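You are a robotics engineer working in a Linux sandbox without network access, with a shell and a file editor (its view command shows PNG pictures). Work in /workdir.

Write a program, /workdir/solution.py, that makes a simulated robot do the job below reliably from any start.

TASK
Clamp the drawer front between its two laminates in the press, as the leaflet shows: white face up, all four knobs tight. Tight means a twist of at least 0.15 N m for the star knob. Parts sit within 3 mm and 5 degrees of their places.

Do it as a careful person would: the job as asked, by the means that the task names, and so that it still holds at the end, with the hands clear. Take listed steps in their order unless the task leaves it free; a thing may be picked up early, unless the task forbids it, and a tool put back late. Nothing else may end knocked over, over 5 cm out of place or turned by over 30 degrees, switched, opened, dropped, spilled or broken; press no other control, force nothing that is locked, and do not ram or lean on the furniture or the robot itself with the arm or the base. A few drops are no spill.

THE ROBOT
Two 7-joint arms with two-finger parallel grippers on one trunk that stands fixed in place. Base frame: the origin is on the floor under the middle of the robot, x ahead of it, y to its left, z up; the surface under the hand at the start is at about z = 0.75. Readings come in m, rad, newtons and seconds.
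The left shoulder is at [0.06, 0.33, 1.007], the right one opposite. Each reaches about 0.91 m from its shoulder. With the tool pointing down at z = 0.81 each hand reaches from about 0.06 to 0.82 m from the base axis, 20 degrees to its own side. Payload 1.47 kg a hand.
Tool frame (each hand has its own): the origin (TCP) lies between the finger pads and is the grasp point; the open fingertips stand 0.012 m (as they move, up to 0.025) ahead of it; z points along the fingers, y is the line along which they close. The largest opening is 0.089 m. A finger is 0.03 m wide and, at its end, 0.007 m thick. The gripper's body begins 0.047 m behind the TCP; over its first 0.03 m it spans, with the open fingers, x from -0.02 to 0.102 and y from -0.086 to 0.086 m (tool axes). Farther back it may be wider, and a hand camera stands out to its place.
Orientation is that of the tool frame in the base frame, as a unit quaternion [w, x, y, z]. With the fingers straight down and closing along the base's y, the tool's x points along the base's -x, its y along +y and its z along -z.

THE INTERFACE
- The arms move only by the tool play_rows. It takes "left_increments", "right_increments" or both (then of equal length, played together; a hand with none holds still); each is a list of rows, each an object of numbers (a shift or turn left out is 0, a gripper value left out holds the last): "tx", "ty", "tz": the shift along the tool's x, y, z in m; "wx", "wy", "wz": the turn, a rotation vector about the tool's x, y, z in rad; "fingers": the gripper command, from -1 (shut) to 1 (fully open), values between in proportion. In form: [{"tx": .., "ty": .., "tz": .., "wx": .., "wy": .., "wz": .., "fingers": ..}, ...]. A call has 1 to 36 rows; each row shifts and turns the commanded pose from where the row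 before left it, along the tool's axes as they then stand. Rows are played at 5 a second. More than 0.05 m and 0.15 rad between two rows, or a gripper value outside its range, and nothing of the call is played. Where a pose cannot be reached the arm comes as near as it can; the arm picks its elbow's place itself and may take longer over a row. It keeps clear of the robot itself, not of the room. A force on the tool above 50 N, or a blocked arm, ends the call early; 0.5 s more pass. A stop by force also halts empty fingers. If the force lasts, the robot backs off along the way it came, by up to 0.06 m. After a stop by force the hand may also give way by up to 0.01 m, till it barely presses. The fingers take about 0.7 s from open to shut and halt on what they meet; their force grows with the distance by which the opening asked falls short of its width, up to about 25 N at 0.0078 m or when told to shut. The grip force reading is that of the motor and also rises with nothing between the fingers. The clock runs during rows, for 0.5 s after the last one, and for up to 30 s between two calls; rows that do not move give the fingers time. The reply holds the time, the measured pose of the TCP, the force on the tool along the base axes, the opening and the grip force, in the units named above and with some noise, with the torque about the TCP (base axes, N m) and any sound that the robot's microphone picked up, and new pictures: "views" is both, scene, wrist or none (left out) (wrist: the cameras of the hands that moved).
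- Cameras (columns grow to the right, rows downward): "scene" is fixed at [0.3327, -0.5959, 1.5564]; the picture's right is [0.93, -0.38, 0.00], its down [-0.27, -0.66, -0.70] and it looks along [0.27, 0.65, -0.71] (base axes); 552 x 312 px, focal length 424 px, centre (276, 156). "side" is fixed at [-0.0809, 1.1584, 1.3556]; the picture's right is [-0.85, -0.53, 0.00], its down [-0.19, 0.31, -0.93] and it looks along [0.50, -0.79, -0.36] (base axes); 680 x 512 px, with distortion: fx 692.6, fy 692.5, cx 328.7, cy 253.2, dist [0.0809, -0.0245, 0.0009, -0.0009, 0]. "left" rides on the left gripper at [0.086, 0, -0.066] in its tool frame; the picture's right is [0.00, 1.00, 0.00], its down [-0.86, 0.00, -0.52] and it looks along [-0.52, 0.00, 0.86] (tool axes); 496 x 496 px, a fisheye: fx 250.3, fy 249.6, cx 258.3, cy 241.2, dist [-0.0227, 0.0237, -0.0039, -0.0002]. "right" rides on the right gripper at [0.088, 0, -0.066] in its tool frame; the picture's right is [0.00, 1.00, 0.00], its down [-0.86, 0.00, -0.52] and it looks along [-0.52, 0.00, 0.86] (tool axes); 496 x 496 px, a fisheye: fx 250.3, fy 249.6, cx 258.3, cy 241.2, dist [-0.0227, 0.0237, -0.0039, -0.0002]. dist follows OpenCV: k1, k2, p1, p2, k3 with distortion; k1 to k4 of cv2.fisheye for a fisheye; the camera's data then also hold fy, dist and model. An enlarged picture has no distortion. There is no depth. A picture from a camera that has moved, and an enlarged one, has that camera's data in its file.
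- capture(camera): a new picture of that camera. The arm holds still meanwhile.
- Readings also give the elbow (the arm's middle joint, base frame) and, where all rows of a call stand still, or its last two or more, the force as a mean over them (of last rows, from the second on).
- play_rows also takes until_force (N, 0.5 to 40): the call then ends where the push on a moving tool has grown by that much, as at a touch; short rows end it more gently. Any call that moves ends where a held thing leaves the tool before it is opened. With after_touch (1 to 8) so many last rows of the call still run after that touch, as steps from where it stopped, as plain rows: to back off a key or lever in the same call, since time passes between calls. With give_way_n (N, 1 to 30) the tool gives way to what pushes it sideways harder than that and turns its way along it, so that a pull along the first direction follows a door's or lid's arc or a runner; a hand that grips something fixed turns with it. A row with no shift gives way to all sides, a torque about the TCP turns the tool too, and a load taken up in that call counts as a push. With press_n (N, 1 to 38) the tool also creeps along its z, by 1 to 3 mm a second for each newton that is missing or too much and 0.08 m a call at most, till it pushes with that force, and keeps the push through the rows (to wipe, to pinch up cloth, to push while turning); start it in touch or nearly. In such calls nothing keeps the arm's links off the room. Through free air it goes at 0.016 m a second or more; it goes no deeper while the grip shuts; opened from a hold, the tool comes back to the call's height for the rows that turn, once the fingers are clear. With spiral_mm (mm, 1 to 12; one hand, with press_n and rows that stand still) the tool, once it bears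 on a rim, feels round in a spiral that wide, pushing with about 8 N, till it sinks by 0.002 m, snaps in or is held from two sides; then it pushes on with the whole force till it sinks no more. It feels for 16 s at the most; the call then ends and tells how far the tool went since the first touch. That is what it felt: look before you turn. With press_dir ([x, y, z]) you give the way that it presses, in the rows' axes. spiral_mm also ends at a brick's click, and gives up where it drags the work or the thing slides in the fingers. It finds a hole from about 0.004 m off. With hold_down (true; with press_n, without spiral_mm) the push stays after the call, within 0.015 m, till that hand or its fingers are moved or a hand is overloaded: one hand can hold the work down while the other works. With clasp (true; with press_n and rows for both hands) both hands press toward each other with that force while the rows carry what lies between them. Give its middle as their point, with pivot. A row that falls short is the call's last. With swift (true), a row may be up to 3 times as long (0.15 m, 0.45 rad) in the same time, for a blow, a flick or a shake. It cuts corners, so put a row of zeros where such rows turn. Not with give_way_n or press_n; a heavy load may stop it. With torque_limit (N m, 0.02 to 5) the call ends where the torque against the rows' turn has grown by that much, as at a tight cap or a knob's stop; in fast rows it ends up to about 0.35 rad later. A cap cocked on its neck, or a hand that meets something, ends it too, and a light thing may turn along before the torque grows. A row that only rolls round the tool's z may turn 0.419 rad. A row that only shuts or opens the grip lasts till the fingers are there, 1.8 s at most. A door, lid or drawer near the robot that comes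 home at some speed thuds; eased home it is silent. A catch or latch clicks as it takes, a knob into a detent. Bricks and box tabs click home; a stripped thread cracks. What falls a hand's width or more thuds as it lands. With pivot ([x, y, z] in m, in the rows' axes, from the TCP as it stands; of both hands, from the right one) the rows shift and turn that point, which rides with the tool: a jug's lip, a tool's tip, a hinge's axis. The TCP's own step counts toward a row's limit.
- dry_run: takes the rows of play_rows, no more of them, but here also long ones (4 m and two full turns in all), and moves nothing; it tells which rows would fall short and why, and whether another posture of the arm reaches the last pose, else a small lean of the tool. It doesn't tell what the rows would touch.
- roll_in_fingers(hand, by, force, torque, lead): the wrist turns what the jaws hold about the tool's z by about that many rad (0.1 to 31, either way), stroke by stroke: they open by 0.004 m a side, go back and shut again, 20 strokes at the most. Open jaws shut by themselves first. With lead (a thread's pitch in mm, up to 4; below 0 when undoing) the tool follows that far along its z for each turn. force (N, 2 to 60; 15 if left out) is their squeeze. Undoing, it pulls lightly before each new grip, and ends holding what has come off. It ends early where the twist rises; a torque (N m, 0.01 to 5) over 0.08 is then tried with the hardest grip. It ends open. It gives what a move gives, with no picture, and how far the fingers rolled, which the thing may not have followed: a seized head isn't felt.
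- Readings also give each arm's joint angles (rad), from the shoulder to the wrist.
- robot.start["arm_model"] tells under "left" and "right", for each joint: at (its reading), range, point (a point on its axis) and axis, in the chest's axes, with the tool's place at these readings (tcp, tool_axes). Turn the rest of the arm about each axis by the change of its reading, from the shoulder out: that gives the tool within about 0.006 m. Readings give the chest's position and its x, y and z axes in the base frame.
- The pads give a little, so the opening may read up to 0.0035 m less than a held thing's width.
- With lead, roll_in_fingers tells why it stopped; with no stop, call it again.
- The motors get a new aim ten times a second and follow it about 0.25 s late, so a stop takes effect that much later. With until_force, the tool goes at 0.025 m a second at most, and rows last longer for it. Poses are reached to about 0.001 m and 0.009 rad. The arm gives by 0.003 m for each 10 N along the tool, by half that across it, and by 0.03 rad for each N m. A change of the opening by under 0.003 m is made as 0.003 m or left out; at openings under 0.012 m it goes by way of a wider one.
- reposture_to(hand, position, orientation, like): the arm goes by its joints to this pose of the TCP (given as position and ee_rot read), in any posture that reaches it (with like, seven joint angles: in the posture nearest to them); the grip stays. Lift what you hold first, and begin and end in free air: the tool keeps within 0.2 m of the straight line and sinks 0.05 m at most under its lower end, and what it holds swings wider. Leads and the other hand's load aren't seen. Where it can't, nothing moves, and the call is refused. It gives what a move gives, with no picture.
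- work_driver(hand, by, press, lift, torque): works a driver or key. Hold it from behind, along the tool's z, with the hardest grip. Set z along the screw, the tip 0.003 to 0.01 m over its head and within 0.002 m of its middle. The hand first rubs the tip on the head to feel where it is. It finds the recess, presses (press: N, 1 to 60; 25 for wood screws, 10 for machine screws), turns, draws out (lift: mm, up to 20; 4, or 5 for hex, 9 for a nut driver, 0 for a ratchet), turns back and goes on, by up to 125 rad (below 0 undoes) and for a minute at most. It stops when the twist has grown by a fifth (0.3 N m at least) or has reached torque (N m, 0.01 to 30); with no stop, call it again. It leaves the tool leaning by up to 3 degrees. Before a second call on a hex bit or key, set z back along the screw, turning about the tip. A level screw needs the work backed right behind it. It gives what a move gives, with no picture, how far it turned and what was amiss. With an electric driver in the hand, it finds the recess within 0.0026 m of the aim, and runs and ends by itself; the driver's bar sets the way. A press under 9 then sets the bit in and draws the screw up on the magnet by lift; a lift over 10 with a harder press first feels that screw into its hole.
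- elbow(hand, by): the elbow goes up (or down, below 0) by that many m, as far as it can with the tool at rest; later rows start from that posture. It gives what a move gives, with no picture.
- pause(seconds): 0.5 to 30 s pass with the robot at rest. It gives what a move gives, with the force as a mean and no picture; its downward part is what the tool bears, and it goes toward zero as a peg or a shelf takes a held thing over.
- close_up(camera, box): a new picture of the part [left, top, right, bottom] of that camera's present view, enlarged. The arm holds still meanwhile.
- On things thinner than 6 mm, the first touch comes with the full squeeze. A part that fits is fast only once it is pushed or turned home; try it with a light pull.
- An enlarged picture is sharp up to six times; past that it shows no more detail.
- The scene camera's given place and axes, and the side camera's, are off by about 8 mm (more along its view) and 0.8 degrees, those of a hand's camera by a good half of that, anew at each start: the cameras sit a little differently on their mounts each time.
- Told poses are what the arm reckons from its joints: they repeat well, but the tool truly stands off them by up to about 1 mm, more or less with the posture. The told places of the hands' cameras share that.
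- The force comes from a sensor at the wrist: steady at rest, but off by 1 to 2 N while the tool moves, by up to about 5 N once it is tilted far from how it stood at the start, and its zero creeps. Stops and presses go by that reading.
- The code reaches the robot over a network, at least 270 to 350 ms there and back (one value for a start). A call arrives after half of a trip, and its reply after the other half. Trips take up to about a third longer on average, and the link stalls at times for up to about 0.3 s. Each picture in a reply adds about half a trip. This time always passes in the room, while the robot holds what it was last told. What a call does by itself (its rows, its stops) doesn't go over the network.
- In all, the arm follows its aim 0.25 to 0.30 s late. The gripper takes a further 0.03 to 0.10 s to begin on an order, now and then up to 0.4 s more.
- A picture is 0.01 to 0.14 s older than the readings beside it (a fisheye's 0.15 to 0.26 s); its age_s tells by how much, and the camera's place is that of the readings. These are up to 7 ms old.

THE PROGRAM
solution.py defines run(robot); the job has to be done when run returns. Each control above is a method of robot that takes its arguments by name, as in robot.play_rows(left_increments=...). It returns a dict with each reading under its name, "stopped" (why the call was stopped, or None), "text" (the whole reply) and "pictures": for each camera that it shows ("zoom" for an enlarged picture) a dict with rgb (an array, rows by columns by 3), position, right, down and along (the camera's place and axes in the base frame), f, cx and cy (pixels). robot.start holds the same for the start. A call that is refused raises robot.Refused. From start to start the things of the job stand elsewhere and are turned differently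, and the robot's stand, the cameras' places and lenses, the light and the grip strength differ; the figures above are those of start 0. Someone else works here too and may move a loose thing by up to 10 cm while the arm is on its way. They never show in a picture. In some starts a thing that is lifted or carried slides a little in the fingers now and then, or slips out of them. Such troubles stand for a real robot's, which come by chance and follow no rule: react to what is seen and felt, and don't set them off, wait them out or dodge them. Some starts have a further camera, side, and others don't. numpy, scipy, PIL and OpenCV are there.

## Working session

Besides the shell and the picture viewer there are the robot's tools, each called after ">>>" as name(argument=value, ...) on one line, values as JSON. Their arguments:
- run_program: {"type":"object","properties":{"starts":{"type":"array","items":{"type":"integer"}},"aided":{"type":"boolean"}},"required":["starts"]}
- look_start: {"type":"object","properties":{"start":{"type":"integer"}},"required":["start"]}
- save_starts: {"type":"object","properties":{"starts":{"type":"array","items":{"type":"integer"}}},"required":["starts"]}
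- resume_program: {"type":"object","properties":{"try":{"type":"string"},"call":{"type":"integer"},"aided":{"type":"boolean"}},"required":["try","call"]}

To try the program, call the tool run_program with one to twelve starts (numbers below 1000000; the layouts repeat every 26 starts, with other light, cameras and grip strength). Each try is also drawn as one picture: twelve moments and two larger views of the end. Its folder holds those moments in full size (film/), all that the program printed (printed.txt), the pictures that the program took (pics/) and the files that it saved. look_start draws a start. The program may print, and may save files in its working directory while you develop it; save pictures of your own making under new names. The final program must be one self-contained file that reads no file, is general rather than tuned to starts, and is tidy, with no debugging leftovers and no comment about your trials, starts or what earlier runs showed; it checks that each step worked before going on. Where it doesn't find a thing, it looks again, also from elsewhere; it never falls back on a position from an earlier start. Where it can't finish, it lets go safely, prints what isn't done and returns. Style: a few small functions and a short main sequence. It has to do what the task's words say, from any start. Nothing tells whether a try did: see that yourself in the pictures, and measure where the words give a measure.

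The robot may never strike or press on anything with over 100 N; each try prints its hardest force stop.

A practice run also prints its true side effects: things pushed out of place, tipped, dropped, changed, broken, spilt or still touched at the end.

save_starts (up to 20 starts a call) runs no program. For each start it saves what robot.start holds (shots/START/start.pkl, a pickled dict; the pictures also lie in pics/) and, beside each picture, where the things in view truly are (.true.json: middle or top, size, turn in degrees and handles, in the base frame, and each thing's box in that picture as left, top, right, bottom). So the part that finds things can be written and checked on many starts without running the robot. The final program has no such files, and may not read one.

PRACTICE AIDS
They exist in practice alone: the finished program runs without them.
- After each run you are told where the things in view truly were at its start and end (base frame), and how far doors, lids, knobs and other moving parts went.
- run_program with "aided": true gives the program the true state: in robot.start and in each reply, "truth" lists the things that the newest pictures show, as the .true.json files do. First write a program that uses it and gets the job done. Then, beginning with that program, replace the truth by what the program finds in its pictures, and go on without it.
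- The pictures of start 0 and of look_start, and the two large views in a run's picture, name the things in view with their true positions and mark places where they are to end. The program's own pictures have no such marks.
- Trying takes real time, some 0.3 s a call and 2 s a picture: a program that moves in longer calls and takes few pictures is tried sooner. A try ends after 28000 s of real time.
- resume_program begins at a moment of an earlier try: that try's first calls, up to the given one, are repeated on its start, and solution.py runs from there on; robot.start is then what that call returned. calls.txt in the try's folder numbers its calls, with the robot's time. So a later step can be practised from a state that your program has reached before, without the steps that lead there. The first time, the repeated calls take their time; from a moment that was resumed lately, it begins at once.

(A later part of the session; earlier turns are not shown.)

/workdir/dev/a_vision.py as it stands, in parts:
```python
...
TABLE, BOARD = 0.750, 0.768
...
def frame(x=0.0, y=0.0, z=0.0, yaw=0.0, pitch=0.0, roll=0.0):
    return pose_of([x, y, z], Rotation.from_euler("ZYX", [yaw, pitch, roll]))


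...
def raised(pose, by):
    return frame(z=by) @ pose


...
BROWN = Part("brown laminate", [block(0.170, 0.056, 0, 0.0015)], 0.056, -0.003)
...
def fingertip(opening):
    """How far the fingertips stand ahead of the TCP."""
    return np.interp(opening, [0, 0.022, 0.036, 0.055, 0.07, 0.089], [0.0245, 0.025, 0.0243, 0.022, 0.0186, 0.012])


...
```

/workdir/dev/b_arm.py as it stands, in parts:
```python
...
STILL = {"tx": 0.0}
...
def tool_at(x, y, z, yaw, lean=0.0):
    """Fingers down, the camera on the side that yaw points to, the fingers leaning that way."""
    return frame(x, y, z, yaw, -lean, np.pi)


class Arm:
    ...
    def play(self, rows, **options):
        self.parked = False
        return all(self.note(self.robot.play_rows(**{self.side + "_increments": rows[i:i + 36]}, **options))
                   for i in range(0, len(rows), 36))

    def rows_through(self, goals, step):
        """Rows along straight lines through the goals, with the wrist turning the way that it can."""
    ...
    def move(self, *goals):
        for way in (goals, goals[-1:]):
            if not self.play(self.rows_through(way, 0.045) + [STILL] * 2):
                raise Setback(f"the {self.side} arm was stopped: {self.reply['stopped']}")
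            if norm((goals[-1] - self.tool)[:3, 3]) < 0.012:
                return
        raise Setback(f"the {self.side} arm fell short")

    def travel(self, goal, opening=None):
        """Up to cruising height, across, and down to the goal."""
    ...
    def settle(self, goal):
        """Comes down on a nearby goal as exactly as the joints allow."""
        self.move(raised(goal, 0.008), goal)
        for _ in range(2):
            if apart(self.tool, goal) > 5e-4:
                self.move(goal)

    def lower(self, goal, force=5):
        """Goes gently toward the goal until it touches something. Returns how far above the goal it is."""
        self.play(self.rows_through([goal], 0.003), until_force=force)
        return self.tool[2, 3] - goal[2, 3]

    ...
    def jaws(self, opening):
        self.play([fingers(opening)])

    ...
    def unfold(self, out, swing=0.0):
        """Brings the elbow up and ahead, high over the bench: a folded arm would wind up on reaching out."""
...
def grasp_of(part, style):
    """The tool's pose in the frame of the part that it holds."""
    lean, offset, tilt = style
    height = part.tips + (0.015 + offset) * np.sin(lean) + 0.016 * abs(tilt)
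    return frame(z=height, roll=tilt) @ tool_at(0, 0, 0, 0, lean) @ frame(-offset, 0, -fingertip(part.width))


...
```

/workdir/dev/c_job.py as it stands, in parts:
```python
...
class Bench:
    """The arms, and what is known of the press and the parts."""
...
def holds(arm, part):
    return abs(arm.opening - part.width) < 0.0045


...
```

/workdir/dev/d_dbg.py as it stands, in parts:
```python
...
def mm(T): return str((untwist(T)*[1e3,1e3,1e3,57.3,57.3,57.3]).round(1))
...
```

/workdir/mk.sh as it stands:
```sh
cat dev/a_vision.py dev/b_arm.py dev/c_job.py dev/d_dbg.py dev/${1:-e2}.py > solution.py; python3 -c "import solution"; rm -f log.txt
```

>>> run_program(starts=[0,1,2,3,4,5,7,9,10,11,14,18], aided=true)

```text
start 0: the program crashed; ended at 318 s after 134 calls; force stops 0; side effects: none; picture: runs/020_start0/film.png
truly, at the start (base frame, m): brown backing laminate middle [0.605, 0.275, 0.779], turned 0.0 degrees; plywood drawer front middle [0.605, 0.361, 0.785], turned 0.0 degrees; white face laminate middle [0.605, 0.447, 0.779], turned 0.0 degrees; red pressing block middle [0.605, -0.045, 0.787], turned 0.0 degrees; clamping bar middle [0.63, -0.114, 0.777], turned -177.0 degrees; clamping bar middle [0.741, -0.228, 0.777], turned -92.0 degrees; steel spacer middle [0.484, -0.178, 0.773], turned -32.0 degrees; steel spacer middle [0.605, -0.169, 0.773], turned -76.0 degrees; steel spacer middle [0.57, -0.231, 0.773], turned -142.0 degrees; steel spacer middle [0.701, -0.17, 0.773], turned 70.0 degrees; star knob middle [0.725, 0.22, 0.779], turned -90.0 degrees; star knob middle [0.725, 0.15, 0.779], turned -90.0 degrees; star knob middle [0.725, 0.08, 0.779], turned -90.0 degrees; star knob middle [0.725, 0.01, 0.779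], turned -90.0 degrees; laminate chip middle [0.39, -0.165, 0.751], turned -30.0 degrees; laminate press middle [0.595, 0.115, 0.823], turned -90.0 degrees
truly, at the end (base frame, m): brown backing laminate middle [0.596, 0.116, 0.801], turned -90.0 degrees; plywood drawer front middle [0.608, 0.349, 0.785], turned -2.0 degrees; white face laminate middle [0.605, 0.447, 0.779], turned 0.0 degrees; red pressing block middle [0.605, -0.045, 0.787], turned 0.0 degrees; clamping bar middle [0.63, -0.114, 0.777], turned -177.0 degrees; clamping bar middle [0.741, -0.228, 0.777], turned -92.0 degrees; steel spacer middle [0.484, -0.178, 0.773], turned -32.0 degrees; steel spacer middle [0.547, 0.16, 0.801], turned -74.0 degrees; steel spacer middle [0.57, -0.231, 0.773], turned -142.0 degrees; steel spacer middle [0.701, -0.17, 0.773], turned 70.0 degrees; star knob middle [0.725, 0.22, 0.779], turned -90.0 degrees; star knob middle [0.725, 0.15, 0.779], turned -90.0 degrees; star knob middle [0.725, 0.08, 0.779], turned -90.0 degrees; star knob middle [0.725, 0.01, 0.779], turned -90.0 degrees; laminate press middle [0.595, 0.115, 0.823], turned -90.0 degrees; used sanding disc middle [0.535, 0.605, 0.851], turned -90.0 degrees
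truly, parts that move: grinder pad turns from 0 (shut) to 360 (open) degrees: 0 at the start, 0 to 0 on the way, 0 at the end
Trying again: the left arm was stopped: stopped in row 7 (left hand): the held thing left the tool; the commanded pose is now the measured one.
UNFINISHED the left arm was stopped: stopped in row 7 (left hand): the held thing left the tool; the commanded pose is now the measured one 1
Traceback (most recent call last):
  File "solution.py", line 1026, in run
    try: drop_one(robot,bench,rng,part,seat,seen)
         ~~~~~~~~^^^^^^^^^^^^^^^^^^^^^^^^^^^^^^^^
  File "solution.py", line 997, in drop_one
    arm.move(raised(arm.tool,0.08))
    ~~~~~~~~^^^^^^^^^^^^^^^^^^^^^^^
  File "solution.py", line 476, in move
    raise Setback(f"the {self.side} arm fell short")
<run_path>.Setback: the right arm fell short

During handling of the above exception, another exception occurred:

Traceback (most recent call last):
  File "solution.py", line 1030, in run
    if not a.parked: a.jaws(a.opening+0.012); a.move(raised(a.tool,0.05))
                                              ~~~~~~^^^^^^^^^^^^^^^^^^^^^
  File "solution.py", line 476, in move
    raise Setback(f"the {self.side} arm fell short")
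<run_path>.Setback: the right arm fell short

start 1: the program crashed; ended at 694 s after 317 calls; force stops 0; side effects: none; picture: runs/020_start1/film.png
truly, at the start (base frame, m): brown backing laminate middle [0.605, 0.225, 0.779], turned 0.0 degrees; plywood drawer front middle [0.605, 0.311, 0.785], turned 0.0 degrees; white face laminate middle [0.605, 0.397, 0.779], turned 0.0 degrees; red pressing block middle [0.605, -0.095, 0.787], turned 0.0 degrees; clamping bar middle [0.692, -0.165, 0.777], turned -173.0 degrees; clamping bar middle [0.605, -0.221, 0.777], turned 0.0 degrees; steel spacer middle [0.479, -0.222, 0.773], turned 2.0 degrees; steel spacer middle [0.64, -0.266, 0.773], turned 123.0 degrees; steel spacer middle [0.8, -0.197, 0.773], turned -157.0 degrees; steel spacer middle [0.679, -0.336, 0.755], turned -22.0 degrees; star knob middle [0.725, 0.17, 0.779], turned -90.0 degrees; star knob middle [0.725, 0.1, 0.779], turned -90.0 degrees; star knob middle [0.725, 0.03, 0.779], turned -90.0 degrees; star knob middle [0.725, -0.04, 0.779], turned -90.0 degrees; laminate chip middle [0.39, -0.215, 0.751], turned -30.0 degrees; laminate press middle [0.595, 0.065, 0.823], turned -90.0 degrees
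truly, at the end (base frame, m): brown backing laminate middle [0.595, 0.065, 0.801], turned -90.0 degrees; plywood drawer front middle [0.595, 0.065, 0.809], turned -90.0 degrees; white face laminate middle [0.596, 0.064, 0.817], turned -90.0 degrees; red pressing block middle [0.595, 0.065, 0.827], turned 90.0 degrees; clamping bar middle [0.596, 0.021, 0.845], turned 180.0 degrees; clamping bar middle [0.596, 0.11, 0.845], turned 1.0 degrees; steel spacer middle [0.507, -0.178, 0.773], turned -23.0 degrees; steel spacer middle [0.706, 0.025, 0.778], turned -152.0 degrees; steel spacer middle [0.548, 0.11, 0.859], turned -127.0 degrees; steel spacer middle [0.548, 0.02, 0.859], turned 83.0 degrees; star knob middle [0.725, 0.17, 0.779], turned -90.0 degrees; star knob middle [0.547, 0.02, 0.881], turned -128.0 degrees; star knob middle [0.752, 0.003, 0.779], turned -66.0 degrees; star knob middle [0.68, 0.086, 0.783], turned -119.0 degrees; laminate press middle [0.595, 0.065, 0.823], turned -90.0 degrees; used sanding disc middle [0.535, 0.555, 0.851], turned -90.0 degrees
truly, parts that move: grinder pad turns from 0 (shut) to 360 (open) degrees: 0 at the start, 0 to 0 on the way, 0 at the end
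Traceback (most recent call last):
  File "solution.py", line 1026, in run
    try: drop_one(robot,bench,rng,part,seat,seen)
         ~~~~~~~~^^^^^^^^^^^^^^^^^^^^^^^^^^^^^^^^
  File "solution.py", line 997, in drop_one
    arm.move(raised(arm.tool,0.08))
    ~~~~~~~~^^^^^^^^^^^^^^^^^^^^^^^
  File "solution.py", line 476, in move
    raise Setback(f"the {self.side} arm fell short")
<run_path>.Setback: the right arm fell short

During handling of the above exception, another exception occurred:

Traceback (most recent call last):
  File "solution.py", line 1030, in run
    if not a.parked: a.jaws(a.opening+0.012); a.move(raised(a.tool,0.05))
                                              ~~~~~~^^^^^^^^^^^^^^^^^^^^^
  File "solution.py", line 476, in move
    raise Setback(f"the {self.side} arm fell short")
<run_path>.Setback: the right arm fell short

start 2: the program ran to its end; ended at 756 s after 333 calls; force stops 0; side effects: none; picture: runs/020_start2/film.png
truly, at the start (base frame, m): brown backing laminate middle [0.605, 0.275, 0.779], turned 0.0 degrees; plywood drawer front middle [0.605, 0.361, 0.785], turned 0.0 degrees; white face laminate middle [0.605, 0.447, 0.779], turned 0.0 degrees; red pressing block middle [0.605, -0.045, 0.787], turned 0.0 degrees; clamping bar middle [0.605, -0.117, 0.777], turned 0.0 degrees; clamping bar middle [0.605, -0.171, 0.777], turned 0.0 degrees; steel spacer middle [0.528, -0.271, 0.755], turned 31.0 degrees; steel spacer middle [0.792, -0.196, 0.773], turned -163.0 degrees; steel spacer middle [0.62, -0.217, 0.773], turned 2.0 degrees; steel spacer middle [0.712, -0.169, 0.773], turned 151.0 degrees; star knob middle [0.725, 0.22, 0.779], turned -90.0 degrees; star knob middle [0.725, 0.15,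 0.779], turned -90.0 degrees; star knob middle [0.709, 0.086, 0.779], turned 147.0 degrees; star knob middle [0.725, 0.01, 0.779], turned -90.0 degrees; laminate chip middle [0.39, -0.165, 0.751], turned -30.0 degrees; laminate press middle [0.595, 0.115, 0.823], turned -90.0 degrees
truly, at the end (base frame, m): brown backing laminate middle [0.595, 0.116, 0.801], turned -90.0 degrees; plywood drawer front middle [0.595, 0.115, 0.809], turned -90.0 degrees; white face laminate middle [0.596, 0.115, 0.817], turned -90.0 degrees; red pressing block middle [0.595, 0.116, 0.827], turned -90.0 degrees; clamping bar middle [0.606, -0.114, 0.777], turned 0.0 degrees; clamping bar middle [0.595, 0.161, 0.845], turned 0.0 degrees; steel spacer middle [0.528, -0.271, 0.755], turned 31.0 degrees; steel spacer middle [0.691, -0.041, 0.773], turned -141.0 degrees; steel spacer middle [0.643, 0.161, 0.859], turned 7.0 degrees; steel spacer middle [0.67, -0.012, 0.773], turned 161.0 degrees; star knob middle [0.681, 0.153, 0.779], turned -106.0 degrees; star knob middle [0.643, 0.16, 0.881], turned 121.0 degrees; star knob middle [0.709, 0.086, 0.779], turned 147.0 degrees; star knob middle [0.567, 0.085, 0.85], turned -71.0 degrees; laminate press middle [0.595, 0.115, 0.823], turned -90.0 degrees; press kit board middle [0.72, 0.115, 0.764], turned -90.0 degrees
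truly, parts that move: grinder pad turns from 0 (shut) to 360 (open) degrees: 0 at the start, 0 to 0 on the way, 0 at the end

start 3: the program ran to its end; ended at 761 s after 354 calls; force stops 0; side effects: none; picture: runs/020_start3/film.png
truly, at the start (base frame, m): brown backing laminate middle [0.605, 0.275, 0.779], turned 0.0 degrees; plywood drawer front middle [0.605, 0.361, 0.785], turned 0.0 degrees; white face laminate middle [0.605, 0.447, 0.779], turned 0.0 degrees; red pressing block middle [0.605, -0.045, 0.787], turned 0.0 degrees; clamping bar middle [0.605, -0.117, 0.777], turned 0.0 degrees; clamping bar middle [0.703, -0.181, 0.777], turned 173.0 degrees; steel spacer middle [0.486, -0.201, 0.773], turned 88.0 degrees; steel spacer middle [0.755, -0.23, 0.773], turned -3.0 degrees; steel spacer middle [0.595, -0.16, 0.773], turned 141.0 degrees; steel spacer middle [0.674, -0.251, 0.773], turned -37.0 degrees; star knob middle [0.725, 0.22, 0.779], turned -90.0 degrees; star knob middle [0.725, 0.15, 0.779], turned -90.0 degrees; star knob middle [0.725, 0.08, 0.779], turned -90.0 degrees; star knob middle [0.725, 0.01, 0.779], turned -90.0 degrees; laminate press middle [0.595, 0.115, 0.823], turned -90.0 degrees; laminate chip middle [0.39, -0.165, 0.751], turned -30.0 degrees
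truly, at the end (base frame, m): brown backing laminate middle [0.595, 0.115, 0.801], turned -90.0 degrees; plywood drawer front middle [0.595, 0.115, 0.809], turned -90.0 degrees; white face laminate middle [0.595, 0.114, 0.817], turned -90.0 degrees; red pressing block middle [0.596, 0.115, 0.827], turned -90.0 degrees; clamping bar middle [0.595, 0.16, 0.845], turned 0.0 degrees; clamping bar middle [0.595, 0.07, 0.845], turned 180.0 degrees; steel spacer middle [0.664, -0.172, 0.778], turned 96.0 degrees; steel spacer middle [0.756, -0.228, 0.773], turned 5.0 degrees; steel spacer middle [0.637, 0.138, 0.795], turned -175.0 degrees; steel spacer middle [0.598, -0.054, 0.773], turned 18.0 degrees; star knob middle [0.643, 0.07, 0.881], turned -45.0 degrees; star knob middle [0.724, 0.146, 0.779], turned -87.0 degrees; star knob middle [0.725, 0.079, 0.779], turned -90.0 degrees; star knob middle [0.547, 0.16, 0.881], turned -75.0 degrees; laminate press middle [0.595, 0.115, 0.823], turned -90.0 degrees; press kit board middle [0.72, 0.115, 0.764], turned -90.0 degrees
truly, parts that move: grinder pad turns from 0 (shut) to 360 (open) degrees: 0 at the start, 0 to 0 on the way, 0 at the end

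start 4: the program ran to its end; ended at 852 s after 384 calls; force stops 0; side effects: none; picture: runs/020_start4/film.png
truly, at the start (base frame, m): brown backing laminate middle [0.605, 0.225, 0.779], turned 0.0 degrees; plywood drawer front middle [0.605, 0.311, 0.785], turned 0.0 degrees; white face laminate middle [0.605, 0.397, 0.779], turned 0.0 degrees; red pressing block middle [0.605, -0.095, 0.787], turned 0.0 degrees; clamping bar middle [0.605, -0.167, 0.777], turned 0.0 degrees; clamping bar middle [0.754, -0.232, 0.777], turned -6.0 degrees; steel spacer middle [0.535, -0.23, 0.773], turned 127.0 degrees; steel spacer middle [0.603, -0.266, 0.773], turned -67.0 degrees; steel spacer middle [0.628, -0.339, 0.755], turned 82.0 degrees; steel spacer middle [0.577, -0.21, 0.773], turned -168.0 degrees; star knob middle [0.725, 0.17, 0.779], turned -90.0 degrees; star knob middle [0.725, 0.1, 0.779], turned -90.0 degrees; star knob middle [0.725, 0.03, 0.779], turned -90.0 degrees; star knob middle [0.725, -0.04, 0.779], turned -90.0 degrees; laminate chip middle [0.39, -0.215, 0.751], turned -30.0 degrees; laminate press middle [0.595, 0.065, 0.823], turned -90.0 degrees
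truly, at the end (base frame, m): brown backing laminate middle [0.596, 0.065, 0.801], turned -90.0 degrees; plywood drawer front middle [0.596, 0.065, 0.809], turned -90.0 degrees; white face laminate middle [0.596, 0.065, 0.817], turned -90.0 degrees; red pressing block middle [0.596, 0.065, 0.827], turned 90.0 degrees; clamping bar middle [0.604, -0.166, 0.777], turned 0.0 degrees; clamping bar middle [0.608, 0.075, 0.845], turned -16.0 degrees; steel spacer middle [0.644, 0.11, 0.801], turned 118.0 degrees; steel spacer middle [0.581, -0.102, 0.778], turned 72.0 degrees; steel spacer middle [0.586, -0.065, 0.773], turned -110.0 degrees; steel spacer middle [0.577, -0.21, 0.773], turned -168.0 degrees; star knob middle [0.644, 0.02, 0.881], turned -57.0 degrees; star knob middle [0.682, 0.076, 0.779], turned -28.0 degrees; star knob middle [0.727, 0.028, 0.779], turned -91.0 degrees; star knob middle [0.747, -0.088, 0.779], turned -160.0 degrees; laminate press middle [0.596, 0.065, 0.823], turned -90.0 degrees; press kit board middle [0.72, 0.065, 0.764], turned -90.0 degrees
truly, parts that move: grinder pad turns from 0 (shut) to 360 (open) degrees: 0 at the start, 0 to 0 on the way, 0 at the end

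start 5: the program ran to its end; ended at 637 s after 290 calls; force stops 0; side effects: none; picture: runs/020_start5/film.png
truly, at the start (base frame, m): brown backing laminate middle [0.605, 0.275, 0.779], turned 0.0 degrees; plywood drawer front middle [0.605, 0.361, 0.785], turned 0.0 degrees; white face laminate middle [0.605, 0.447, 0.779], turned 0.0 degrees; red pressing block middle [0.605, -0.045, 0.787], turned 0.0 degrees; clamping bar middle [0.605, -0.117, 0.777], turned 0.0 degrees; clamping bar middle [0.77, -0.203, 0.777], turned -44.0 degrees; steel spacer middle [0.456, -0.187, 0.755], turned -177.0 degrees; steel spacer middle [0.58, -0.181, 0.773], turned -64.0 degrees; steel spacer middle [0.611, -0.227, 0.773], turned -36.0 degrees; steel spacer middle [0.683, -0.198, 0.773], turned -54.0 degrees; star knob middle [0.725, 0.22, 0.779], turned -90.0 degrees; star knob middle [0.725, 0.15, 0.779], turned -90.0 degrees; star knob middle [0.705, 0.078, 0.779], turned 79.0 degrees; star knob middle [0.725, 0.01, 0.779], turned -90.0 degrees; laminate chip middle [0.39, -0.165, 0.751], turned -30.0 degrees; laminate press middle [0.595, 0.115, 0.823], turned -90.0 degrees
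truly, at the end (base frame, m): 
truly, parts that move: grinder pad turns from 0 (shut) to 360 (open) degrees: 0 at the start, 0 to 0 on the way, 0 at the end
Trying again: the left arm was stopped: stopped in row 19 (left hand): the held thing left the tool; the commanded pose is now the measured one.
UNFINISHED the left arm was stopped: stopped in row 19 (left hand): the held thing left the tool; the commanded pose is now the measured one 3
DROP spacer travel 4/11 [-0.1   -0.178  0.178] -> lost
DROP spacer travel 9/13 [0.048 0.044 0.178] -> lost
DROP spacer travel 9/11 [ 0.052 -0.045  0.168] -> lost
DROP knob hover -23 [-0.045  0.044  0.15 ] -> lost
DROP knob travel 4/13 [0.096 0.045 0.176] -> lost
DROP knob travel 6/9 [ 0.05  -0.046  0.17 ] -> lost

start 7: the program crashed; ended at 345 s after 146 calls; force stops 0; side effects: none; picture: runs/020_start7/film.png
truly, at the start (base frame, m): brown backing laminate middle [0.605, 0.275, 0.779], turned 0.0 degrees; plywood drawer front middle [0.605, 0.361, 0.785], turned 0.0 degrees; white face laminate middle [0.605, 0.447, 0.779], turned 0.0 degrees; red pressing block middle [0.605, -0.045, 0.787], turned 0.0 degrees; clamping bar middle [0.605, -0.117, 0.777], turned 0.0 degrees; clamping bar middle [0.605, -0.171, 0.777], turned 0.0 degrees; steel spacer middle [0.442, -0.158, 0.755], turned 24.0 degrees; steel spacer middle [0.724, -0.252, 0.773], turned -159.0 degrees; steel spacer middle [0.602, -0.23, 0.773], turned -179.0 degrees; steel spacer middle [0.791, -0.192, 0.773], turned -156.0 degrees; star knob middle [0.725, 0.22, 0.779], turned -90.0 degrees; star knob middle [0.725, 0.15, 0.779], turned -90.0 degrees; star knob middle [0.725, 0.08, 0.779], turned -90.0 degrees; star knob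 middle [0.725, 0.01, 0.779], turned -90.0 degrees; laminate chip middle [0.39, -0.165, 0.751], turned -30.0 degrees; laminate press middle [0.595, 0.115, 0.823], turned -90.0 degrees
truly, at the end (base frame, m): brown backing laminate middle [0.595, 0.115, 0.801], turned -90.0 degrees; plywood drawer front middle [0.596, 0.114, 0.809], turned -90.0 degrees; white face laminate middle [0.592, 0.183, 0.826], turned -74.0 degrees; red pressing block middle [0.605, -0.045, 0.787], turned 0.0 degrees; clamping bar middle [0.605, -0.117, 0.777], turned 0.0 degrees; clamping bar middle [0.595, 0.16, 0.834], turned 0.0 degrees; steel spacer middle [0.442, -0.158, 0.755], turned 24.0 degrees; steel spacer middle [0.724, -0.252, 0.773], turned -159.0 degrees; steel spacer middle [0.602, -0.23, 0.773], turned -179.0 degrees; steel spacer middle [0.791, -0.192, 0.773], turned -156.0 degrees; star knob middle [0.725, 0.22, 0.779], turned -90.0 degrees; star knob middle [0.725, 0.15, 0.779], turned -90.0 degrees; star knob middle [0.725, 0.08, 0.779], turned -90.0 degrees; star knob middle [0.725, 0.01, 0.779], turned -90.0 degrees; laminate press middle [0.595, 0.115, 0.823], turned -90.0 degrees; press kit board middle [0.72, 0.115, 0.764], turned -90.0 degrees
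truly, parts that move: grinder pad turns from 0 (shut) to 360 (open) degrees: 0 at the start, 0 to 0 on the way, 0 at the end
Trying again: the left arm was stopped: stopped in row 15 (left hand): the held thing left the tool; the commanded pose is now the measured one.
UNFINISHED the left arm was stopped: stopped in row 15 (left hand): the held thing left the tool; the commanded pose is now the measured one 2
Traceback (most recent call last):
  File "solution.py", line 1026, in run
    try: drop_one(robot,bench,rng,part,seat,seen)
         ~~~~~~~~^^^^^^^^^^^^^^^^^^^^^^^^^^^^^^^^
  File "solution.py", line 997, in drop_one
    arm.move(raised(arm.tool,0.08))
    ~~~~~~~~^^^^^^^^^^^^^^^^^^^^^^^
  File "solution.py", line 476, in move
    raise Setback(f"the {self.side} arm fell short")
<run_path>.Setback: the right arm fell short

During handling of the above exception, another exception occurred:

Traceback (most recent call last):
  File "solution.py", line 1030, in run
    if not a.parked: a.jaws(a.opening+0.012); a.move(raised(a.tool,0.05))
                                              ~~~~~~^^^^^^^^^^^^^^^^^^^^^
  File "solution.py", line 476, in move
    raise Setback(f"the {self.side} arm fell short")
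<run_path>.Setback: the right arm fell short

start 9: the program ran to its end; ended at 815 s after 367 calls; force stops 0; side effects: none; picture: runs/020_start9/film.png
truly, at the start (base frame, m): brown backing laminate middle [0.605, 0.275, 0.779], turned 0.0 degrees; plywood drawer front middle [0.605, 0.361, 0.785], turned 0.0 degrees; white face laminate middle [0.605, 0.447, 0.779], turned 0.0 degrees; red pressing block middle [0.605, -0.045, 0.787], turned 0.0 degrees; clamping bar middle [0.605, -0.117, 0.777], turned 0.0 degrees; clamping bar middle [0.605, -0.171, 0.777], turned 0.0 degrees; steel spacer middle [0.51, -0.187, 0.773], turned -141.0 degrees; steel spacer middle [0.638, -0.208, 0.773], turned 173.0 degrees; steel spacer middle [0.705, -0.22, 0.773], turned -150.0 degrees; steel spacer middle [0.72, -0.178, 0.773], turned -87.0 degrees; star knob middle [0.725, 0.22, 0.779], turned -90.0 degrees; star knob middle [0.725, 0.15, 0.779], turned -90.0 degrees; star knob middle [0.725, 0.08, 0.779], turned -90.0 degrees; star knob middle [0.725, 0.01, 0.779], turned -90.0 degrees; laminate press middle [0.595, 0.115, 0.823], turned -90.0 degrees; laminate chip middle [0.39, -0.165, 0.751], turned -30.0 degrees
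truly, at the end (base frame, m): brown backing laminate middle [0.595, 0.115, 0.801], turned -90.0 degrees; plywood drawer front middle [0.594, 0.114, 0.819], turned -90.0 degrees; white face laminate middle [0.605, 0.447, 0.779], turned 0.0 degrees; red pressing block middle [0.605, -0.045, 0.787], turned 0.0 degrees; clamping bar middle [0.598, -0.06, 0.805], turned 0.0 degrees; clamping bar middle [0.595, 0.16, 0.843], turned 0.0 degrees; steel spacer middle [0.589, -0.007, 0.778], turned 165.0 degrees; steel spacer middle [0.637, 0.054, 0.798], turned -77.0 degrees; steel spacer middle [0.596, -0.024, 0.801], turned -140.0 degrees; steel spacer middle [0.547, 0.159, 0.862], turned -120.0 degrees; star knob middle [0.729, 0.221, 0.779], turned -89.0 degrees; star knob middle [0.647, 0.156, 0.884], turned -21.0 degrees; star knob middle [0.547, 0.07, 0.881], turned -68.0 degrees; star knob middle [0.546, 0.16, 0.881], turned -91.0 degrees; press leaflet middle [0.866, 0.115, 0.901], turned -90.0 degrees; press kit board middle [0.72, 0.115, 0.764], turned -90.0 degrees
truly, parts that move: grinder pad turns from 0 (shut) to 360 (open) degrees: 0 at the start, 0 to 0 on the way, 0 at the end
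Trying again: the drawer front isn't in the hand as it was taken.
UNFINISHED the drawer front isn't in the hand as it was taken 1

start 10: the program ran to its end; ended at 792 s after 341 calls; force stops 0; side effects: none; picture: runs/020_start10/film.png
truly, at the start (base frame, m): brown backing laminate middle [0.605, 0.375, 0.779], turned 0.0 degrees; plywood drawer front middle [0.605, 0.461, 0.785], turned 0.0 degrees; white face laminate middle [0.605, 0.547, 0.779], turned 0.0 degrees; red pressing block middle [0.605, 0.055, 0.787], turned 0.0 degrees; clamping bar middle [0.605, -0.017, 0.777], turned 0.0 degrees; clamping bar middle [0.605, -0.071, 0.777], turned 0.0 degrees; steel spacer middle [0.464, -0.116, 0.755], turned 63.0 degrees; steel spacer middle [0.626, -0.152, 0.773], turned 167.0 degrees; steel spacer middle [0.733, -0.057, 0.773], turned 128.0 degrees; steel spacer middle [0.568, -0.154, 0.773], turned -65.0 degrees; star knob middle [0.725, 0.32, 0.779], turned -90.0 degrees; star knob middle [0.725, 0.25, 0.779], turned -90.0 degrees; star knob middle [0.725, 0.18, 0.779], turned -90.0 degrees; star knob middle [0.725, 0.11, 0.779], turned -90.0 degrees; laminate press middle [0.595, 0.215, 0.823], turned -90.0 degrees; laminate chip middle [0.39, -0.065, 0.751], turned -30.0 degrees
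truly, at the end (base frame, m): brown backing laminate middle [0.595, 0.215, 0.801], turned -90.0 degrees; plywood drawer front middle [0.596, 0.215, 0.809], turned -90.0 degrees; white face laminate middle [0.596, 0.214, 0.817], turned -90.0 degrees; red pressing block middle [0.595, 0.215, 0.827], turned -90.0 degrees; clamping bar middle [0.606, -0.017, 0.777], turned 7.0 degrees; clamping bar middle [0.552, -0.064, 0.777], turned 0.0 degrees; steel spacer middle [0.464, -0.116, 0.755], turned 63.0 degrees; steel spacer middle [0.643, 0.26, 0.801], turned -145.0 degrees; steel spacer middle [0.606, 0.231, 0.841], turned -115.0 degrees; steel spacer middle [0.567, -0.154, 0.773], turned -62.0 degrees; star knob middle [0.712, 0.217, 0.782], turned -151.0 degrees; star knob middle [0.73, 0.25, 0.779], turned -89.0 degrees; star knob middle [0.547, 0.17, 0.881], turned -40.0 degrees; star knob middle [0.721, 0.111, 0.779], turned -90.0 degrees; laminate press middle [0.595, 0.215, 0.823], turned -90.0 degrees; press kit board middle [0.72, 0.215, 0.764], turned -90.0 degrees
truly, parts that move: grinder pad turns from 0 (shut) to 360 (open) degrees: 0 at the start, 0 to 0 on the way, 0 at the end
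Trying again: the fingers met something on their way to the bar.
UNFINISHED the fingers met something on their way to the bar 4

start 11: the program ran to its end; ended at 808 s after 358 calls; force stops 0; side effects: none; picture: runs/020_start11/film.png
truly, at the start (base frame, m): brown backing laminate middle [0.605, 0.375, 0.779], turned 0.0 degrees; plywood drawer front middle [0.605, 0.461, 0.785], turned 0.0 degrees; white face laminate middle [0.605, 0.547, 0.779], turned 0.0 degrees; red pressing block middle [0.605, 0.055, 0.787], turned 0.0 degrees; clamping bar middle [0.605, -0.017, 0.777], turned 0.0 degrees; clamping bar middle [0.734, -0.128, 0.777], turned -88.0 degrees; steel spacer middle [0.556, -0.178, 0.755], turned 29.0 degrees; steel spacer middle [0.742, -0.032, 0.773], turned -139.0 degrees; steel spacer middle [0.664, -0.127, 0.773], turned -42.0 degrees; steel spacer middle [0.778, -0.087, 0.773], turned -174.0 degrees; star knob middle [0.725, 0.32, 0.779], turned -90.0 degrees; star knob middle [0.725, 0.25, 0.779], turned -90.0 degrees; star knob middle [0.71, 0.184, 0.779], turned 36.0 degrees; star knob middle [0.725, 0.11, 0.779], turned -90.0 degrees; laminate press middle [0.595, 0.215, 0.823], turned -90.0 degrees; laminate chip middle [0.39, -0.065, 0.751], turned -30.0 degrees
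truly, at the end (base frame, m): brown backing laminate middle [0.595, 0.214, 0.801], turned -90.0 degrees; plywood drawer front middle [0.595, 0.214, 0.809], turned -90.0 degrees; white face laminate middle [0.595, 0.215, 0.817], turned -90.0 degrees; red pressing block middle [0.596, 0.215, 0.827], turned -90.0 degrees; clamping bar middle [0.596, 0.261, 0.845], turned 0.0 degrees; clamping bar middle [0.596, 0.171, 0.845], turned 180.0 degrees; steel spacer middle [0.599, -0.024, 0.773], turned 25.0 degrees; steel spacer middle [0.735, -0.042, 0.778], turned -148.0 degrees; steel spacer middle [0.674, -0.033, 0.773], turned -67.0 degrees; steel spacer middle [0.673, 0.028, 0.773], turned -177.0 degrees; star knob middle [0.727, 0.32, 0.779], turned -90.0 degrees; star knob middle [0.704, 0.241, 0.782], turned -106.0 degrees; star knob middle [0.547, 0.17, 0.881], turned 150.0 degrees; star knob middle [0.729, 0.111, 0.779], turned -90.0 degrees; press leaflet middle [0.866, 0.215, 0.901], turned -90.0 degrees; press kit board middle [0.72, 0.215, 0.764], turned -90.0 degrees
truly, parts that move: grinder pad turns from 0 (shut) to 360 (open) degrees: 0 at the start, 0 to 0 on the way, 0 at the end

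start 14: the program crashed; ended at 667 s after 284 calls; force stops 0; side effects: none; picture: runs/020_start14/film.png
truly, at the start (base frame, m): brown backing laminate middle [0.605, 0.175, 0.779], turned 0.0 degrees; plywood drawer front middle [0.605, 0.261, 0.785], turned 0.0 degrees; white face laminate middle [0.605, 0.347, 0.779], turned 0.0 degrees; red pressing block middle [0.605, -0.145, 0.787], turned 0.0 degrees; clamping bar middle [0.605, -0.217, 0.777], turned 0.0 degrees; clamping bar middle [0.641, -0.315, 0.777], turned 97.0 degrees; steel spacer middle [0.507, -0.389, 0.755], turned 173.0 degrees; steel spacer middle [0.795, -0.274, 0.773], turned -3.0 degrees; steel spacer middle [0.727, -0.267, 0.773], turned -81.0 degrees; steel spacer middle [0.744, -0.308, 0.773], turned 109.0 degrees; star knob middle [0.725, 0.12, 0.779], turned -90.0 degrees; star knob middle [0.725, 0.05, 0.779], turned -90.0 degrees; star knob middle [0.725, -0.02, 0.779], turned -90.0 degrees; star knob middle [0.725, -0.09, 0.779], turned -90.0 degrees; laminate press middle [0.595, 0.015, 0.823], turned -90.0 degrees; laminate chip middle [0.39, -0.265, 0.751], turned -30.0 degrees
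truly, at the end (base frame, m): brown backing laminate middle [0.595, 0.015, 0.801], turned -90.0 degrees; plywood drawer front middle [0.595, 0.014, 0.809], turned -90.0 degrees; white face laminate middle [0.595, 0.014, 0.817], turned -90.0 degrees; red pressing block middle [0.595, 0.016, 0.827], turned 90.0 degrees; clamping bar middle [0.596, 0.06, 0.845], turned 1.0 degrees; clamping bar middle [0.596, -0.03, 0.845], turned 180.0 degrees; steel spacer middle [0.642, 0.061, 0.859], turned -88.0 degrees; steel spacer middle [0.548, 0.06, 0.859], turned 40.0 degrees; steel spacer middle [0.643, -0.031, 0.859], turned -40.0 degrees; steel spacer middle [0.548, -0.03, 0.859], turned -163.0 degrees; star knob middle [0.725, 0.12, 0.779], turned -90.0 degrees; star knob middle [0.725, 0.05, 0.779], turned -90.0 degrees; star knob middle [0.73, -0.022, 0.779], turned -88.0 degrees; star knob middle [0.725, -0.09, 0.779], turned -90.0 degrees; press leaflet middle [0.866, 0.015, 0.901], turned -90.0 degrees; used sanding disc middle [0.535, 0.505, 0.851], turned -90.0 degrees
truly, parts that move: grinder pad turns from 0 (shut) to 360 (open) degrees: 0 at the start, 0 to 0 on the way, 0 at the end
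Traceback (most recent call last):
  File "solution.py", line 1026, in run
    try: drop_one(robot,bench,rng,part,seat,seen)
         ~~~~~~~~^^^^^^^^^^^^^^^^^^^^^^^^^^^^^^^^
  File "solution.py", line 997, in drop_one
    arm.move(raised(arm.tool,0.08))
    ~~~~~~~~^^^^^^^^^^^^^^^^^^^^^^^
  File "solution.py", line 476, in move
    raise Setback(f"the {self.side} arm fell short")
<run_path>.Setback: the right arm fell short

During handling of the above exception, another exception occurred:

Traceback (most recent call last):
  File "solution.py", line 1030, in run
    if not a.parked: a.jaws(a.opening+0.012); a.move(raised(a.tool,0.05))
                                              ~~~~~~^^^^^^^^^^^^^^^^^^^^^
  File "solution.py", line 476, in move
    raise Setback(f"the {self.side} arm fell short")
<run_path>.Setback: the right arm fell short

start 18: the program ran to its end; ended at 761 s after 341 calls; force stops 0; side effects: none; picture: runs/020_start18/film.png
truly, at the start (base frame, m): brown backing laminate middle [0.605, 0.325, 0.779], turned 0.0 degrees; plywood drawer front middle [0.605, 0.411, 0.785], turned 0.0 degrees; white face laminate middle [0.605, 0.497, 0.779], turned 0.0 degrees; red pressing block middle [0.605, 0.005, 0.787], turned 0.0 degrees; clamping bar middle [0.605, -0.067, 0.777], turned 0.0 degrees; clamping bar middle [0.753, -0.124, 0.777], turned -116.0 degrees; steel spacer middle [0.478, -0.228, 0.755], turned -122.0 degrees; steel spacer middle [0.603, -0.106, 0.773], turned 102.0 degrees; steel spacer middle [0.589, -0.147, 0.773], turned -95.0 degrees; steel spacer middle [0.674, -0.11, 0.773], turned -124.0 degrees; star knob middle [0.725, 0.27, 0.779], turned -90.0 degrees; star knob middle [0.725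, 0.2, 0.779], turned -90.0 degrees; star knob middle [0.725, 0.13, 0.779], turned -90.0 degrees; star knob middle [0.725, 0.06, 0.779], turned -90.0 degrees; laminate chip middle [0.39, -0.115, 0.751], turned -30.0 degrees; laminate press middle [0.595, 0.165, 0.823], turned -90.0 degrees
truly, at the end (base frame, m): brown backing laminate middle [0.595, 0.166, 0.801], turned -90.0 degrees; plywood drawer front middle [0.596, 0.165, 0.809], turned -90.0 degrees; white face laminate middle [0.595, 0.165, 0.817], turned -90.0 degrees; red pressing block middle [0.595, 0.165, 0.827], turned -90.0 degrees; clamping bar middle [0.605, -0.067, 0.777], turned 0.0 degrees; clamping bar middle [0.756, -0.125, 0.777], turned -120.0 degrees; steel spacer middle [0.487, -0.171, 0.773], turned -108.0 degrees; steel spacer middle [0.55, 0.197, 0.8], turned -164.0 degrees; steel spacer middle [0.643, 0.119, 0.801], turned -63.0 degrees; steel spacer middle [0.643, 0.21, 0.801], turned -63.0 degrees; star knob middle [0.714, 0.159, 0.779], turned -122.0 degrees; star knob middle [0.643, 0.21, 0.881], turned -32.0 degrees; star knob middle [0.75, 0.142, 0.779], turned -97.0 degrees; star knob middle [0.723, 0.06, 0.779], turned -89.0 degrees; laminate press middle [0.595, 0.165, 0.823], turned -90.0 degrees; press kit board middle [0.72, 0.165, 0.764], turned -90.0 degrees
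truly, parts that move: grinder pad turns from 0 (shut) to 360 (open) degrees: 0 at the start, 0 to 0 on the way, 0 at the end
Trying again: the right arm was stopped: stopped in row 6 (right hand): the held thing left the tool; the commanded pose is now the measured one.
UNFINISHED the right arm was stopped: stopped in row 6 (right hand): the held thing left the tool; the commanded pose is now the measured one 4
```

```bash
cd /workdir/runs && grep -h -E "^DROP" 020_start*/log.txt /dev/null | sed -E 's/ +/ /g; s/\[ /[/g; s/DROP //; s/yaw \S+ //' | sort | awk '{printf "%s\n",$0}' | cut -c1-110; grep -E "^skip" 020_start*/log.txt | cut -c1-150; grep -h "out of reach" 020_start*/log.txt | cut -c1-200 | head -5
```

```text
bar hover -0 [-0.001 -0.045 0.159] -> [-0.013 -0.162 0.018] tilt 89 v 44
bar hover -5 [-0.001 0.045 0.153] -> [-0.001 0.047 0.079] tilt 6 v 41
bar travel 12/14 [0.003 0.045 0.156] -> [0.014 0.01 0.077] tilt 0 v 51
bar travel 2/10 [0.015 -0.195 0.177] -> [0.009 -0.233 0.009] tilt 0 v 56
bar travel 3/10 [0.006 -0.158 0.176] -> [0.012 -0.231 0.009] tilt 0 v 48
bar travel 4/10 [0.004 -0.12 0.177] -> [0.011 -0.228 0.009] tilt 0 v 54
bar travel 5/10 [0.003 -0.083 0.178] -> [0.003 -0.174 0.037] tilt 0 v 46
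knob hover -0 [-0.045 -0.047 0.173] -> [-0.048 -0.045 0.113] tilt 0 v 76
knob hover -0 [-0.045 0.044 0.172] -> [-0.048 0.045 0.113] tilt 0 v 75
knob hover -0 [-0.045 0.044 0.173] -> [-0.049 0.046 0.113] tilt 0 v 71
knob hover -14 [-0.048 -0.045 0.156] -> [-0.049 -0.045 0.113] tilt 0 v 80
knob hover -16 [0.048 -0.045 0.154] -> [0.048 -0.045 0.113] tilt 0 v 90
knob hover -17 [0.048 -0.046 0.153] -> [0.049 -0.045 0.113] tilt 0 v 92
knob hover -18 [0.055 0.043 0.152] -> [0.048 0.046 0.113] tilt 0 v 81
knob hover -21 [0.042 0.046 0.15 ] -> [0.052 0.042 0.116] tilt 33 v 81
knob hover -4 [0.048 0.045 0.166] -> [0.049 0.045 0.113] tilt 0 v 78
knob hover -5 [-0.045 -0.047 0.168] -> [-0.048 -0.044 0.113] tilt 0 v 76
knob travel 1/10 [0.132 -0.107 0.177] -> [0.129 -0.105 0.011] tilt 0 v 73
knob travel 1/13 [0.129 0.035 0.177] -> [0.133 0.036 0.011] tilt 0 v 79
knob travel 1/9 [0.129 0.105 0.175] -> [0.134 0.107 0.011] tilt 0 v 86
knob travel 1/9 [0.133 -0.035 0.176] -> [0.13 -0.036 0.011] tilt 0 v 80
knob travel 10/11 [-0.048 -0.044 0.171] -> [-0.047 -0.044 0.113] tilt 0 v 74
knob travel 2/11 [0.102 -0.081 0.177] -> [0.127 -0.103 0.011] tilt 0 v 69
knob travel 3/10 [0.062 -0.004 0.176] -> [0.132 -0.037 0.011] tilt 0 v 77
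knob travel 3/11 [0.073 -0.056 0.176] -> [0.133 -0.104 0.011] tilt 0 v 75
knob travel 3/15 [0.114 0.073 0.177] -> [0.131 0.105 0.011] tilt 0 v 90
knob travel 4/13 [0.099 0.039 0.177] -> [0.129 0.031 0.011] tilt 0 v 85
knob travel 4/9 [0.072 0.009 0.177] -> [0.152 -0.153 0.011] tilt 180 v 87
knob travel 5/11 [0.013 -0.019 0.178] -> [0.087 0.011 0.011] tilt 180 v 82
knob travel 5/11 [0.014 0.017 0.176] -> [0.156 -0.023 0.011] tilt 180 v 68
knob travel 5/11 [0.075 0.005 0.177] -> [0.086 0.039 0.011] tilt 180 v 86
knob travel 6/11 [0.061 -0.021 0.177] -> [0.118 0.003 0.014] tilt 44 v 84
knob travel 6/22 [0.107 0.037 0.176] -> [0.108 0.026 0.014] tilt 43 v 85
knob travel 8/11 [0.047 -0.045 0.17 ] -> [0.12 -0.006 0.011] tilt 180 v 83
knob travel 9/11 [-0.044 0.044 0.173] -> [-0.028 -0.029 0.082] tilt 46 v 75
spacer hover -0 [0.047 0.046 0.168] -> [0.049 0.045 0.033] tilt 0 v 58
spacer hover -0 [0.051 0.046 0.167] -> [0.049 0.045 0.033] tilt 0 v 71
spacer hover -0 [0.051 0.047 0.167] -> [0.103 -0.033 0.01 ] tilt 90 v 65
spacer hover -14 [-0.049 0.044 0.154] -> [-0.047 0.045 0.091] tilt 0 v 55
spacer hover -15 [-0.053 0.04 0.15 ] -> [-0.048 0.046 0.092] tilt 4 v 51
spacer hover -15 [0.048 -0.045 0.149] -> [0.048 -0.046 0.091] tilt 0 v 71
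spacer hover -16 [0.049 0.046 0.15 ] -> [0.048 0.046 0.091] tilt 180 v 66
spacer hover -18 [-0.046 0.047 0.149] -> [-0.047 0.045 0.091] tilt 0 v 56
spacer hover -20 [-0.048 -0.045 0.144] -> [-0.047 -0.045 0.091] tilt 180 v 60
spacer hover -20 [0.047 0.044 0.149] -> [0.047 0.046 0.091] tilt 0 v 65
spacer hover -7 [0.047 0.046 0.161] -> [0.049 0.046 0.033] tilt 0 v 63
spacer hover -8 [0.05 -0.046 0.159] -> [0.049 -0.046 0.033] tilt 0 v 63
spacer hover -9 [-0.047 -0.045 0.155] -> [-0.047 -0.045 0.091] tilt 0 v 61
spacer travel 1/15 [0.008 -0.337 0.177] -> [0.016 -0.343 0.005] tilt 0 v 49
spacer travel 1/15 [0.163 -0.344 0.177] -> [0.161 -0.343 0.005] tilt 0 v 55
spacer travel 10/14 [0.048 0.044 0.178] -> [0.042 -0.059 0.03 ] tilt 21 v 61
spacer travel 11/13 [0.049 0.045 0.167] -> [0.042 0.023 0.027] tilt 0 v 65
spacer travel 11/15 [-0.046 0.044 0.175] -> [-0.044 0.032 0.032] tilt 90 v 48
spacer travel 13/14 [-0.049 0.044 0.17 ] -> [0.012 0.017 0.073] tilt 0 v 53
spacer travel 13/22 [-0.024 -0.087 0.178] -> [-0.009 -0.13 0.005] tilt 0 v 61
spacer travel 2/13 [-0.029 -0.332 0.176] -> [-0.027 -0.368 0.005] tilt 0 v 58
spacer travel 2/13 [0.123 -0.213 0.176] -> [0.139 -0.257 0.01 ] tilt 90 v 55
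spacer travel 5/12 [-0.023 -0.148 0.177] -> [-0.088 -0.243 0.005] tilt 0 v 70
spacer travel 5/13 [-0.082 -0.217 0.176] -> [-0.107 -0.336 0.005] tilt 0 v 53
spacer travel 5/14 [0.058 -0.171 0.177] -> [0.078 -0.248 0.005] tilt 0 v 65
spacer travel 7/11 [0.051 -0.043 0.175] -> [0.075 -0.126 0.005] tilt 0 v 70
spacer travel 7/12 [-0.04 -0.086 0.176] -> [-0.014 -0.167 0.01 ] tilt 90 v 66
spacer travel 7/13 [0.009 -0.112 0.178] -> [0.077 -0.187 0.005] tilt 0 v 60
spacer travel 7/15 [0.048 -0.098 0.177] -> [0.096 -0.155 0.005] tilt 0 v 59
spacer travel 8/13 [-0.031 -0.085 0.177] -> [0.003 -0.169 0.005] tilt 0 v 60
spacer travel 8/15 [0.023 -0.151 0.176] -> [0.003 -0.239 0.005] tilt 0 v 70
spacer travel 9/12 [0.049 -0.045 0.164] -> [-0.006 -0.121 0.01 ] tilt 90 v 66
spacer travel 9/12 [0.049 -0.045 0.166] -> [0.069 -0.287 0.01 ] tilt 90 v 70
spacer travel 9/13 [-0.048 -0.043 0.176] -> [0.004 -0.136 0.033] tilt 0 v 56
020_start0/log.txt:skip spacer the right arm fell short
020_start1/log.txt:skip knob the knob isn't where it was seen
020_start1/log.txt:skip knob the right arm fell short
020_start10/log.txt:skip spacer the fingers met something on their way to the spacer
020_start14/log.txt:skip knob the right arm fell short
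020_start2/log.txt:skip spacer the spacer isn't where it was seen
020_start2/log.txt:skip knob the knob isn't where it was seen
020_start4/log.txt:skip spacer the fingers met something on their way to the spacer
020_start5/log.txt:skip knob the knob isn't where it was seen
020_start7/log.txt:skip bar the right arm fell short
   !! t314 right (0.5427 0.1543 0.9875 y45.0 p-0.0 r-179.9) 0.0316 {'right hand out of reach, approached as far as the arm can': 'row 2 (row 2: the arm is stretched; short by 0.025 m and 0.0 rad)'} No
   !! t315 right (0.5423 0.1534 0.9900 y45.0 p-0.0 r-179.9) 0.0316 {'right hand out of reach, approached as far as the arm can': 'row 1 (row 1: the arm is stretched; short by 0.023 m and 0.0 rad)'} No
   !! t317 right (0.5419 0.1522 0.9927 y45.0 p-0.1 r180.0) 0.0436 {'right hand out of reach, approached as far as the arm can': 'row 1 (row 1: the arm is stretched; short by 0.022 m and 0.0 rad)'} Non
   !! t318 right (0.5403 0.1515 1.0039 y45.0 p-0.6 r-179.8) 0.0436 {'right hand out of reach, approached as far as the arm can': 'row 1 (row 1: the arm is stretched; short by 0.013 m and 0.0 rad)'} No
   !! t530 right (0.6439 0.1109 1.0041 y30.3 p-11.6 r179.9) 0.0317 {'right hand out of reach, approached as far as the arm can': 'row 2 (row 2: the arm is stretched; short by 0.011 m and 0.0 rad)'} No
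```

```bash
cd /workdir && grep -c "held thing left" runs/020_start*/log.txt | tr '\n' ' '; cat > dev/e8.py <<'E'
def truth_of(reply,name):
    tr=reply.get('truth'); 
    if isinstance(tr,dict): tr=tr.get('things',tr)
    for t in tr:
        if name in t['name']: return t
def run(robot):
    bench=Bench(robot); arm=bench.arms[0]
    arm.unfold(0.3)
    def where(name='brown'):
        t=truth_of(robot.capture(camera='left'),name); return t
    def T(t,z): return frame(*t['centre'][:2],z,np.radians((t['yaw']+110)%180-110))
    def S(t): return '%s y%d t%d'%(t['centre'],t['yaw'],t['tilt'])
    t=truth_of(robot.start,'brown'); g=grasp_of(BROWN,(0,0,0))
    tool=T(t,0.778)@g
    arm.travel(raised(tool,0.04),0.069); arm.lower(tool); arm.jaws(0.047)
    spot=frame(0.40,t['centre'][1]+0.02,TABLE,-1.2)
    arm.move(raised(arm.tool,0.02),raised(spot@g,0.045)); arm.lower(spot@g,3); arm.jaws(0.069); arm.move(raised(arm.tool,0.04))
    for gap,push in ((0.013,0),(0.013,-0.002),(0.006,0),(0.006,0.002),(0.013,0.002)):
        t=where(); tool=T(t,TABLE)@g
        arm.jaws(0.056+gap); arm.settle(raised(tool,0.012)); left=arm.lower(raised(tool,-0.004),3)-0.004
        if push: arm.move(raised(arm.tool,-push))
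        arm.jaws(0.047); f=arm.reply['left_force']; w=arm.opening
        ok=arm.play(arm.rows_through([raised(arm.tool,0.03)],0.02)+[STILL]*3); t2=where()
        print('gap',gap,'push',push,'left %.1f'%(left*1e3),'F',f,'w',w,arm.opening,ok,S(t2))
        if ok and holds(arm,BROWN):
            ok=arm.play([{'tx':0.04},{'tx':0.04},{'tx':-0.04},{'tx':-0.04},{'ty':0.04},{'ty':-0.04},STILL,STILL]); print('   shaken',ok,S(where()))
            arm.lower(raised(tool,0.0),3)
        arm.jaws(0.069); arm.move(raised(tool,0.04))
    # drag with two fingertips
    for force in (3,6):
        t=where(); P=T(t,TABLE); gg=tool_at(0,0,0.0015+fingertip(0.034),0)
        arm.jaws(0.034); arm.settle(raised(P@gg,0.008)); arm.lower(raised(P@gg,-0.003),2)
        D=frame(0.02,0.01,0,0.3*(1 if force==3 else -1))
        goal=P@D@inv(P)@arm.tool
        arm.play([STILL]*3+arm.rows_through([goal],0.005)+[STILL],press_n=force)
        print('drag',force,arm.reply['stopped'],arm.reply['left_force'])
        arm.move(raised(arm.tool,0.04)); t2=where(); print('   error',mm(inv(P@D)@T(t2,TABLE)))
E
sh mk.sh e8
```

```text
runs/020_start0/log.txt:1 runs/020_start1/log.txt:0 runs/020_start10/log.txt:0 runs/020_start11/log.txt:0 runs/020_start14/log.txt:0 runs/020_start18/log.txt:1 runs/020_start2/log.txt:0 runs/020_start3/log.txt:0 runs/020_start4/log.txt:0 runs/020_start5/log.txt:1 runs/020_start7/log.txt:1 runs/020_start9/log.txt:0 
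```

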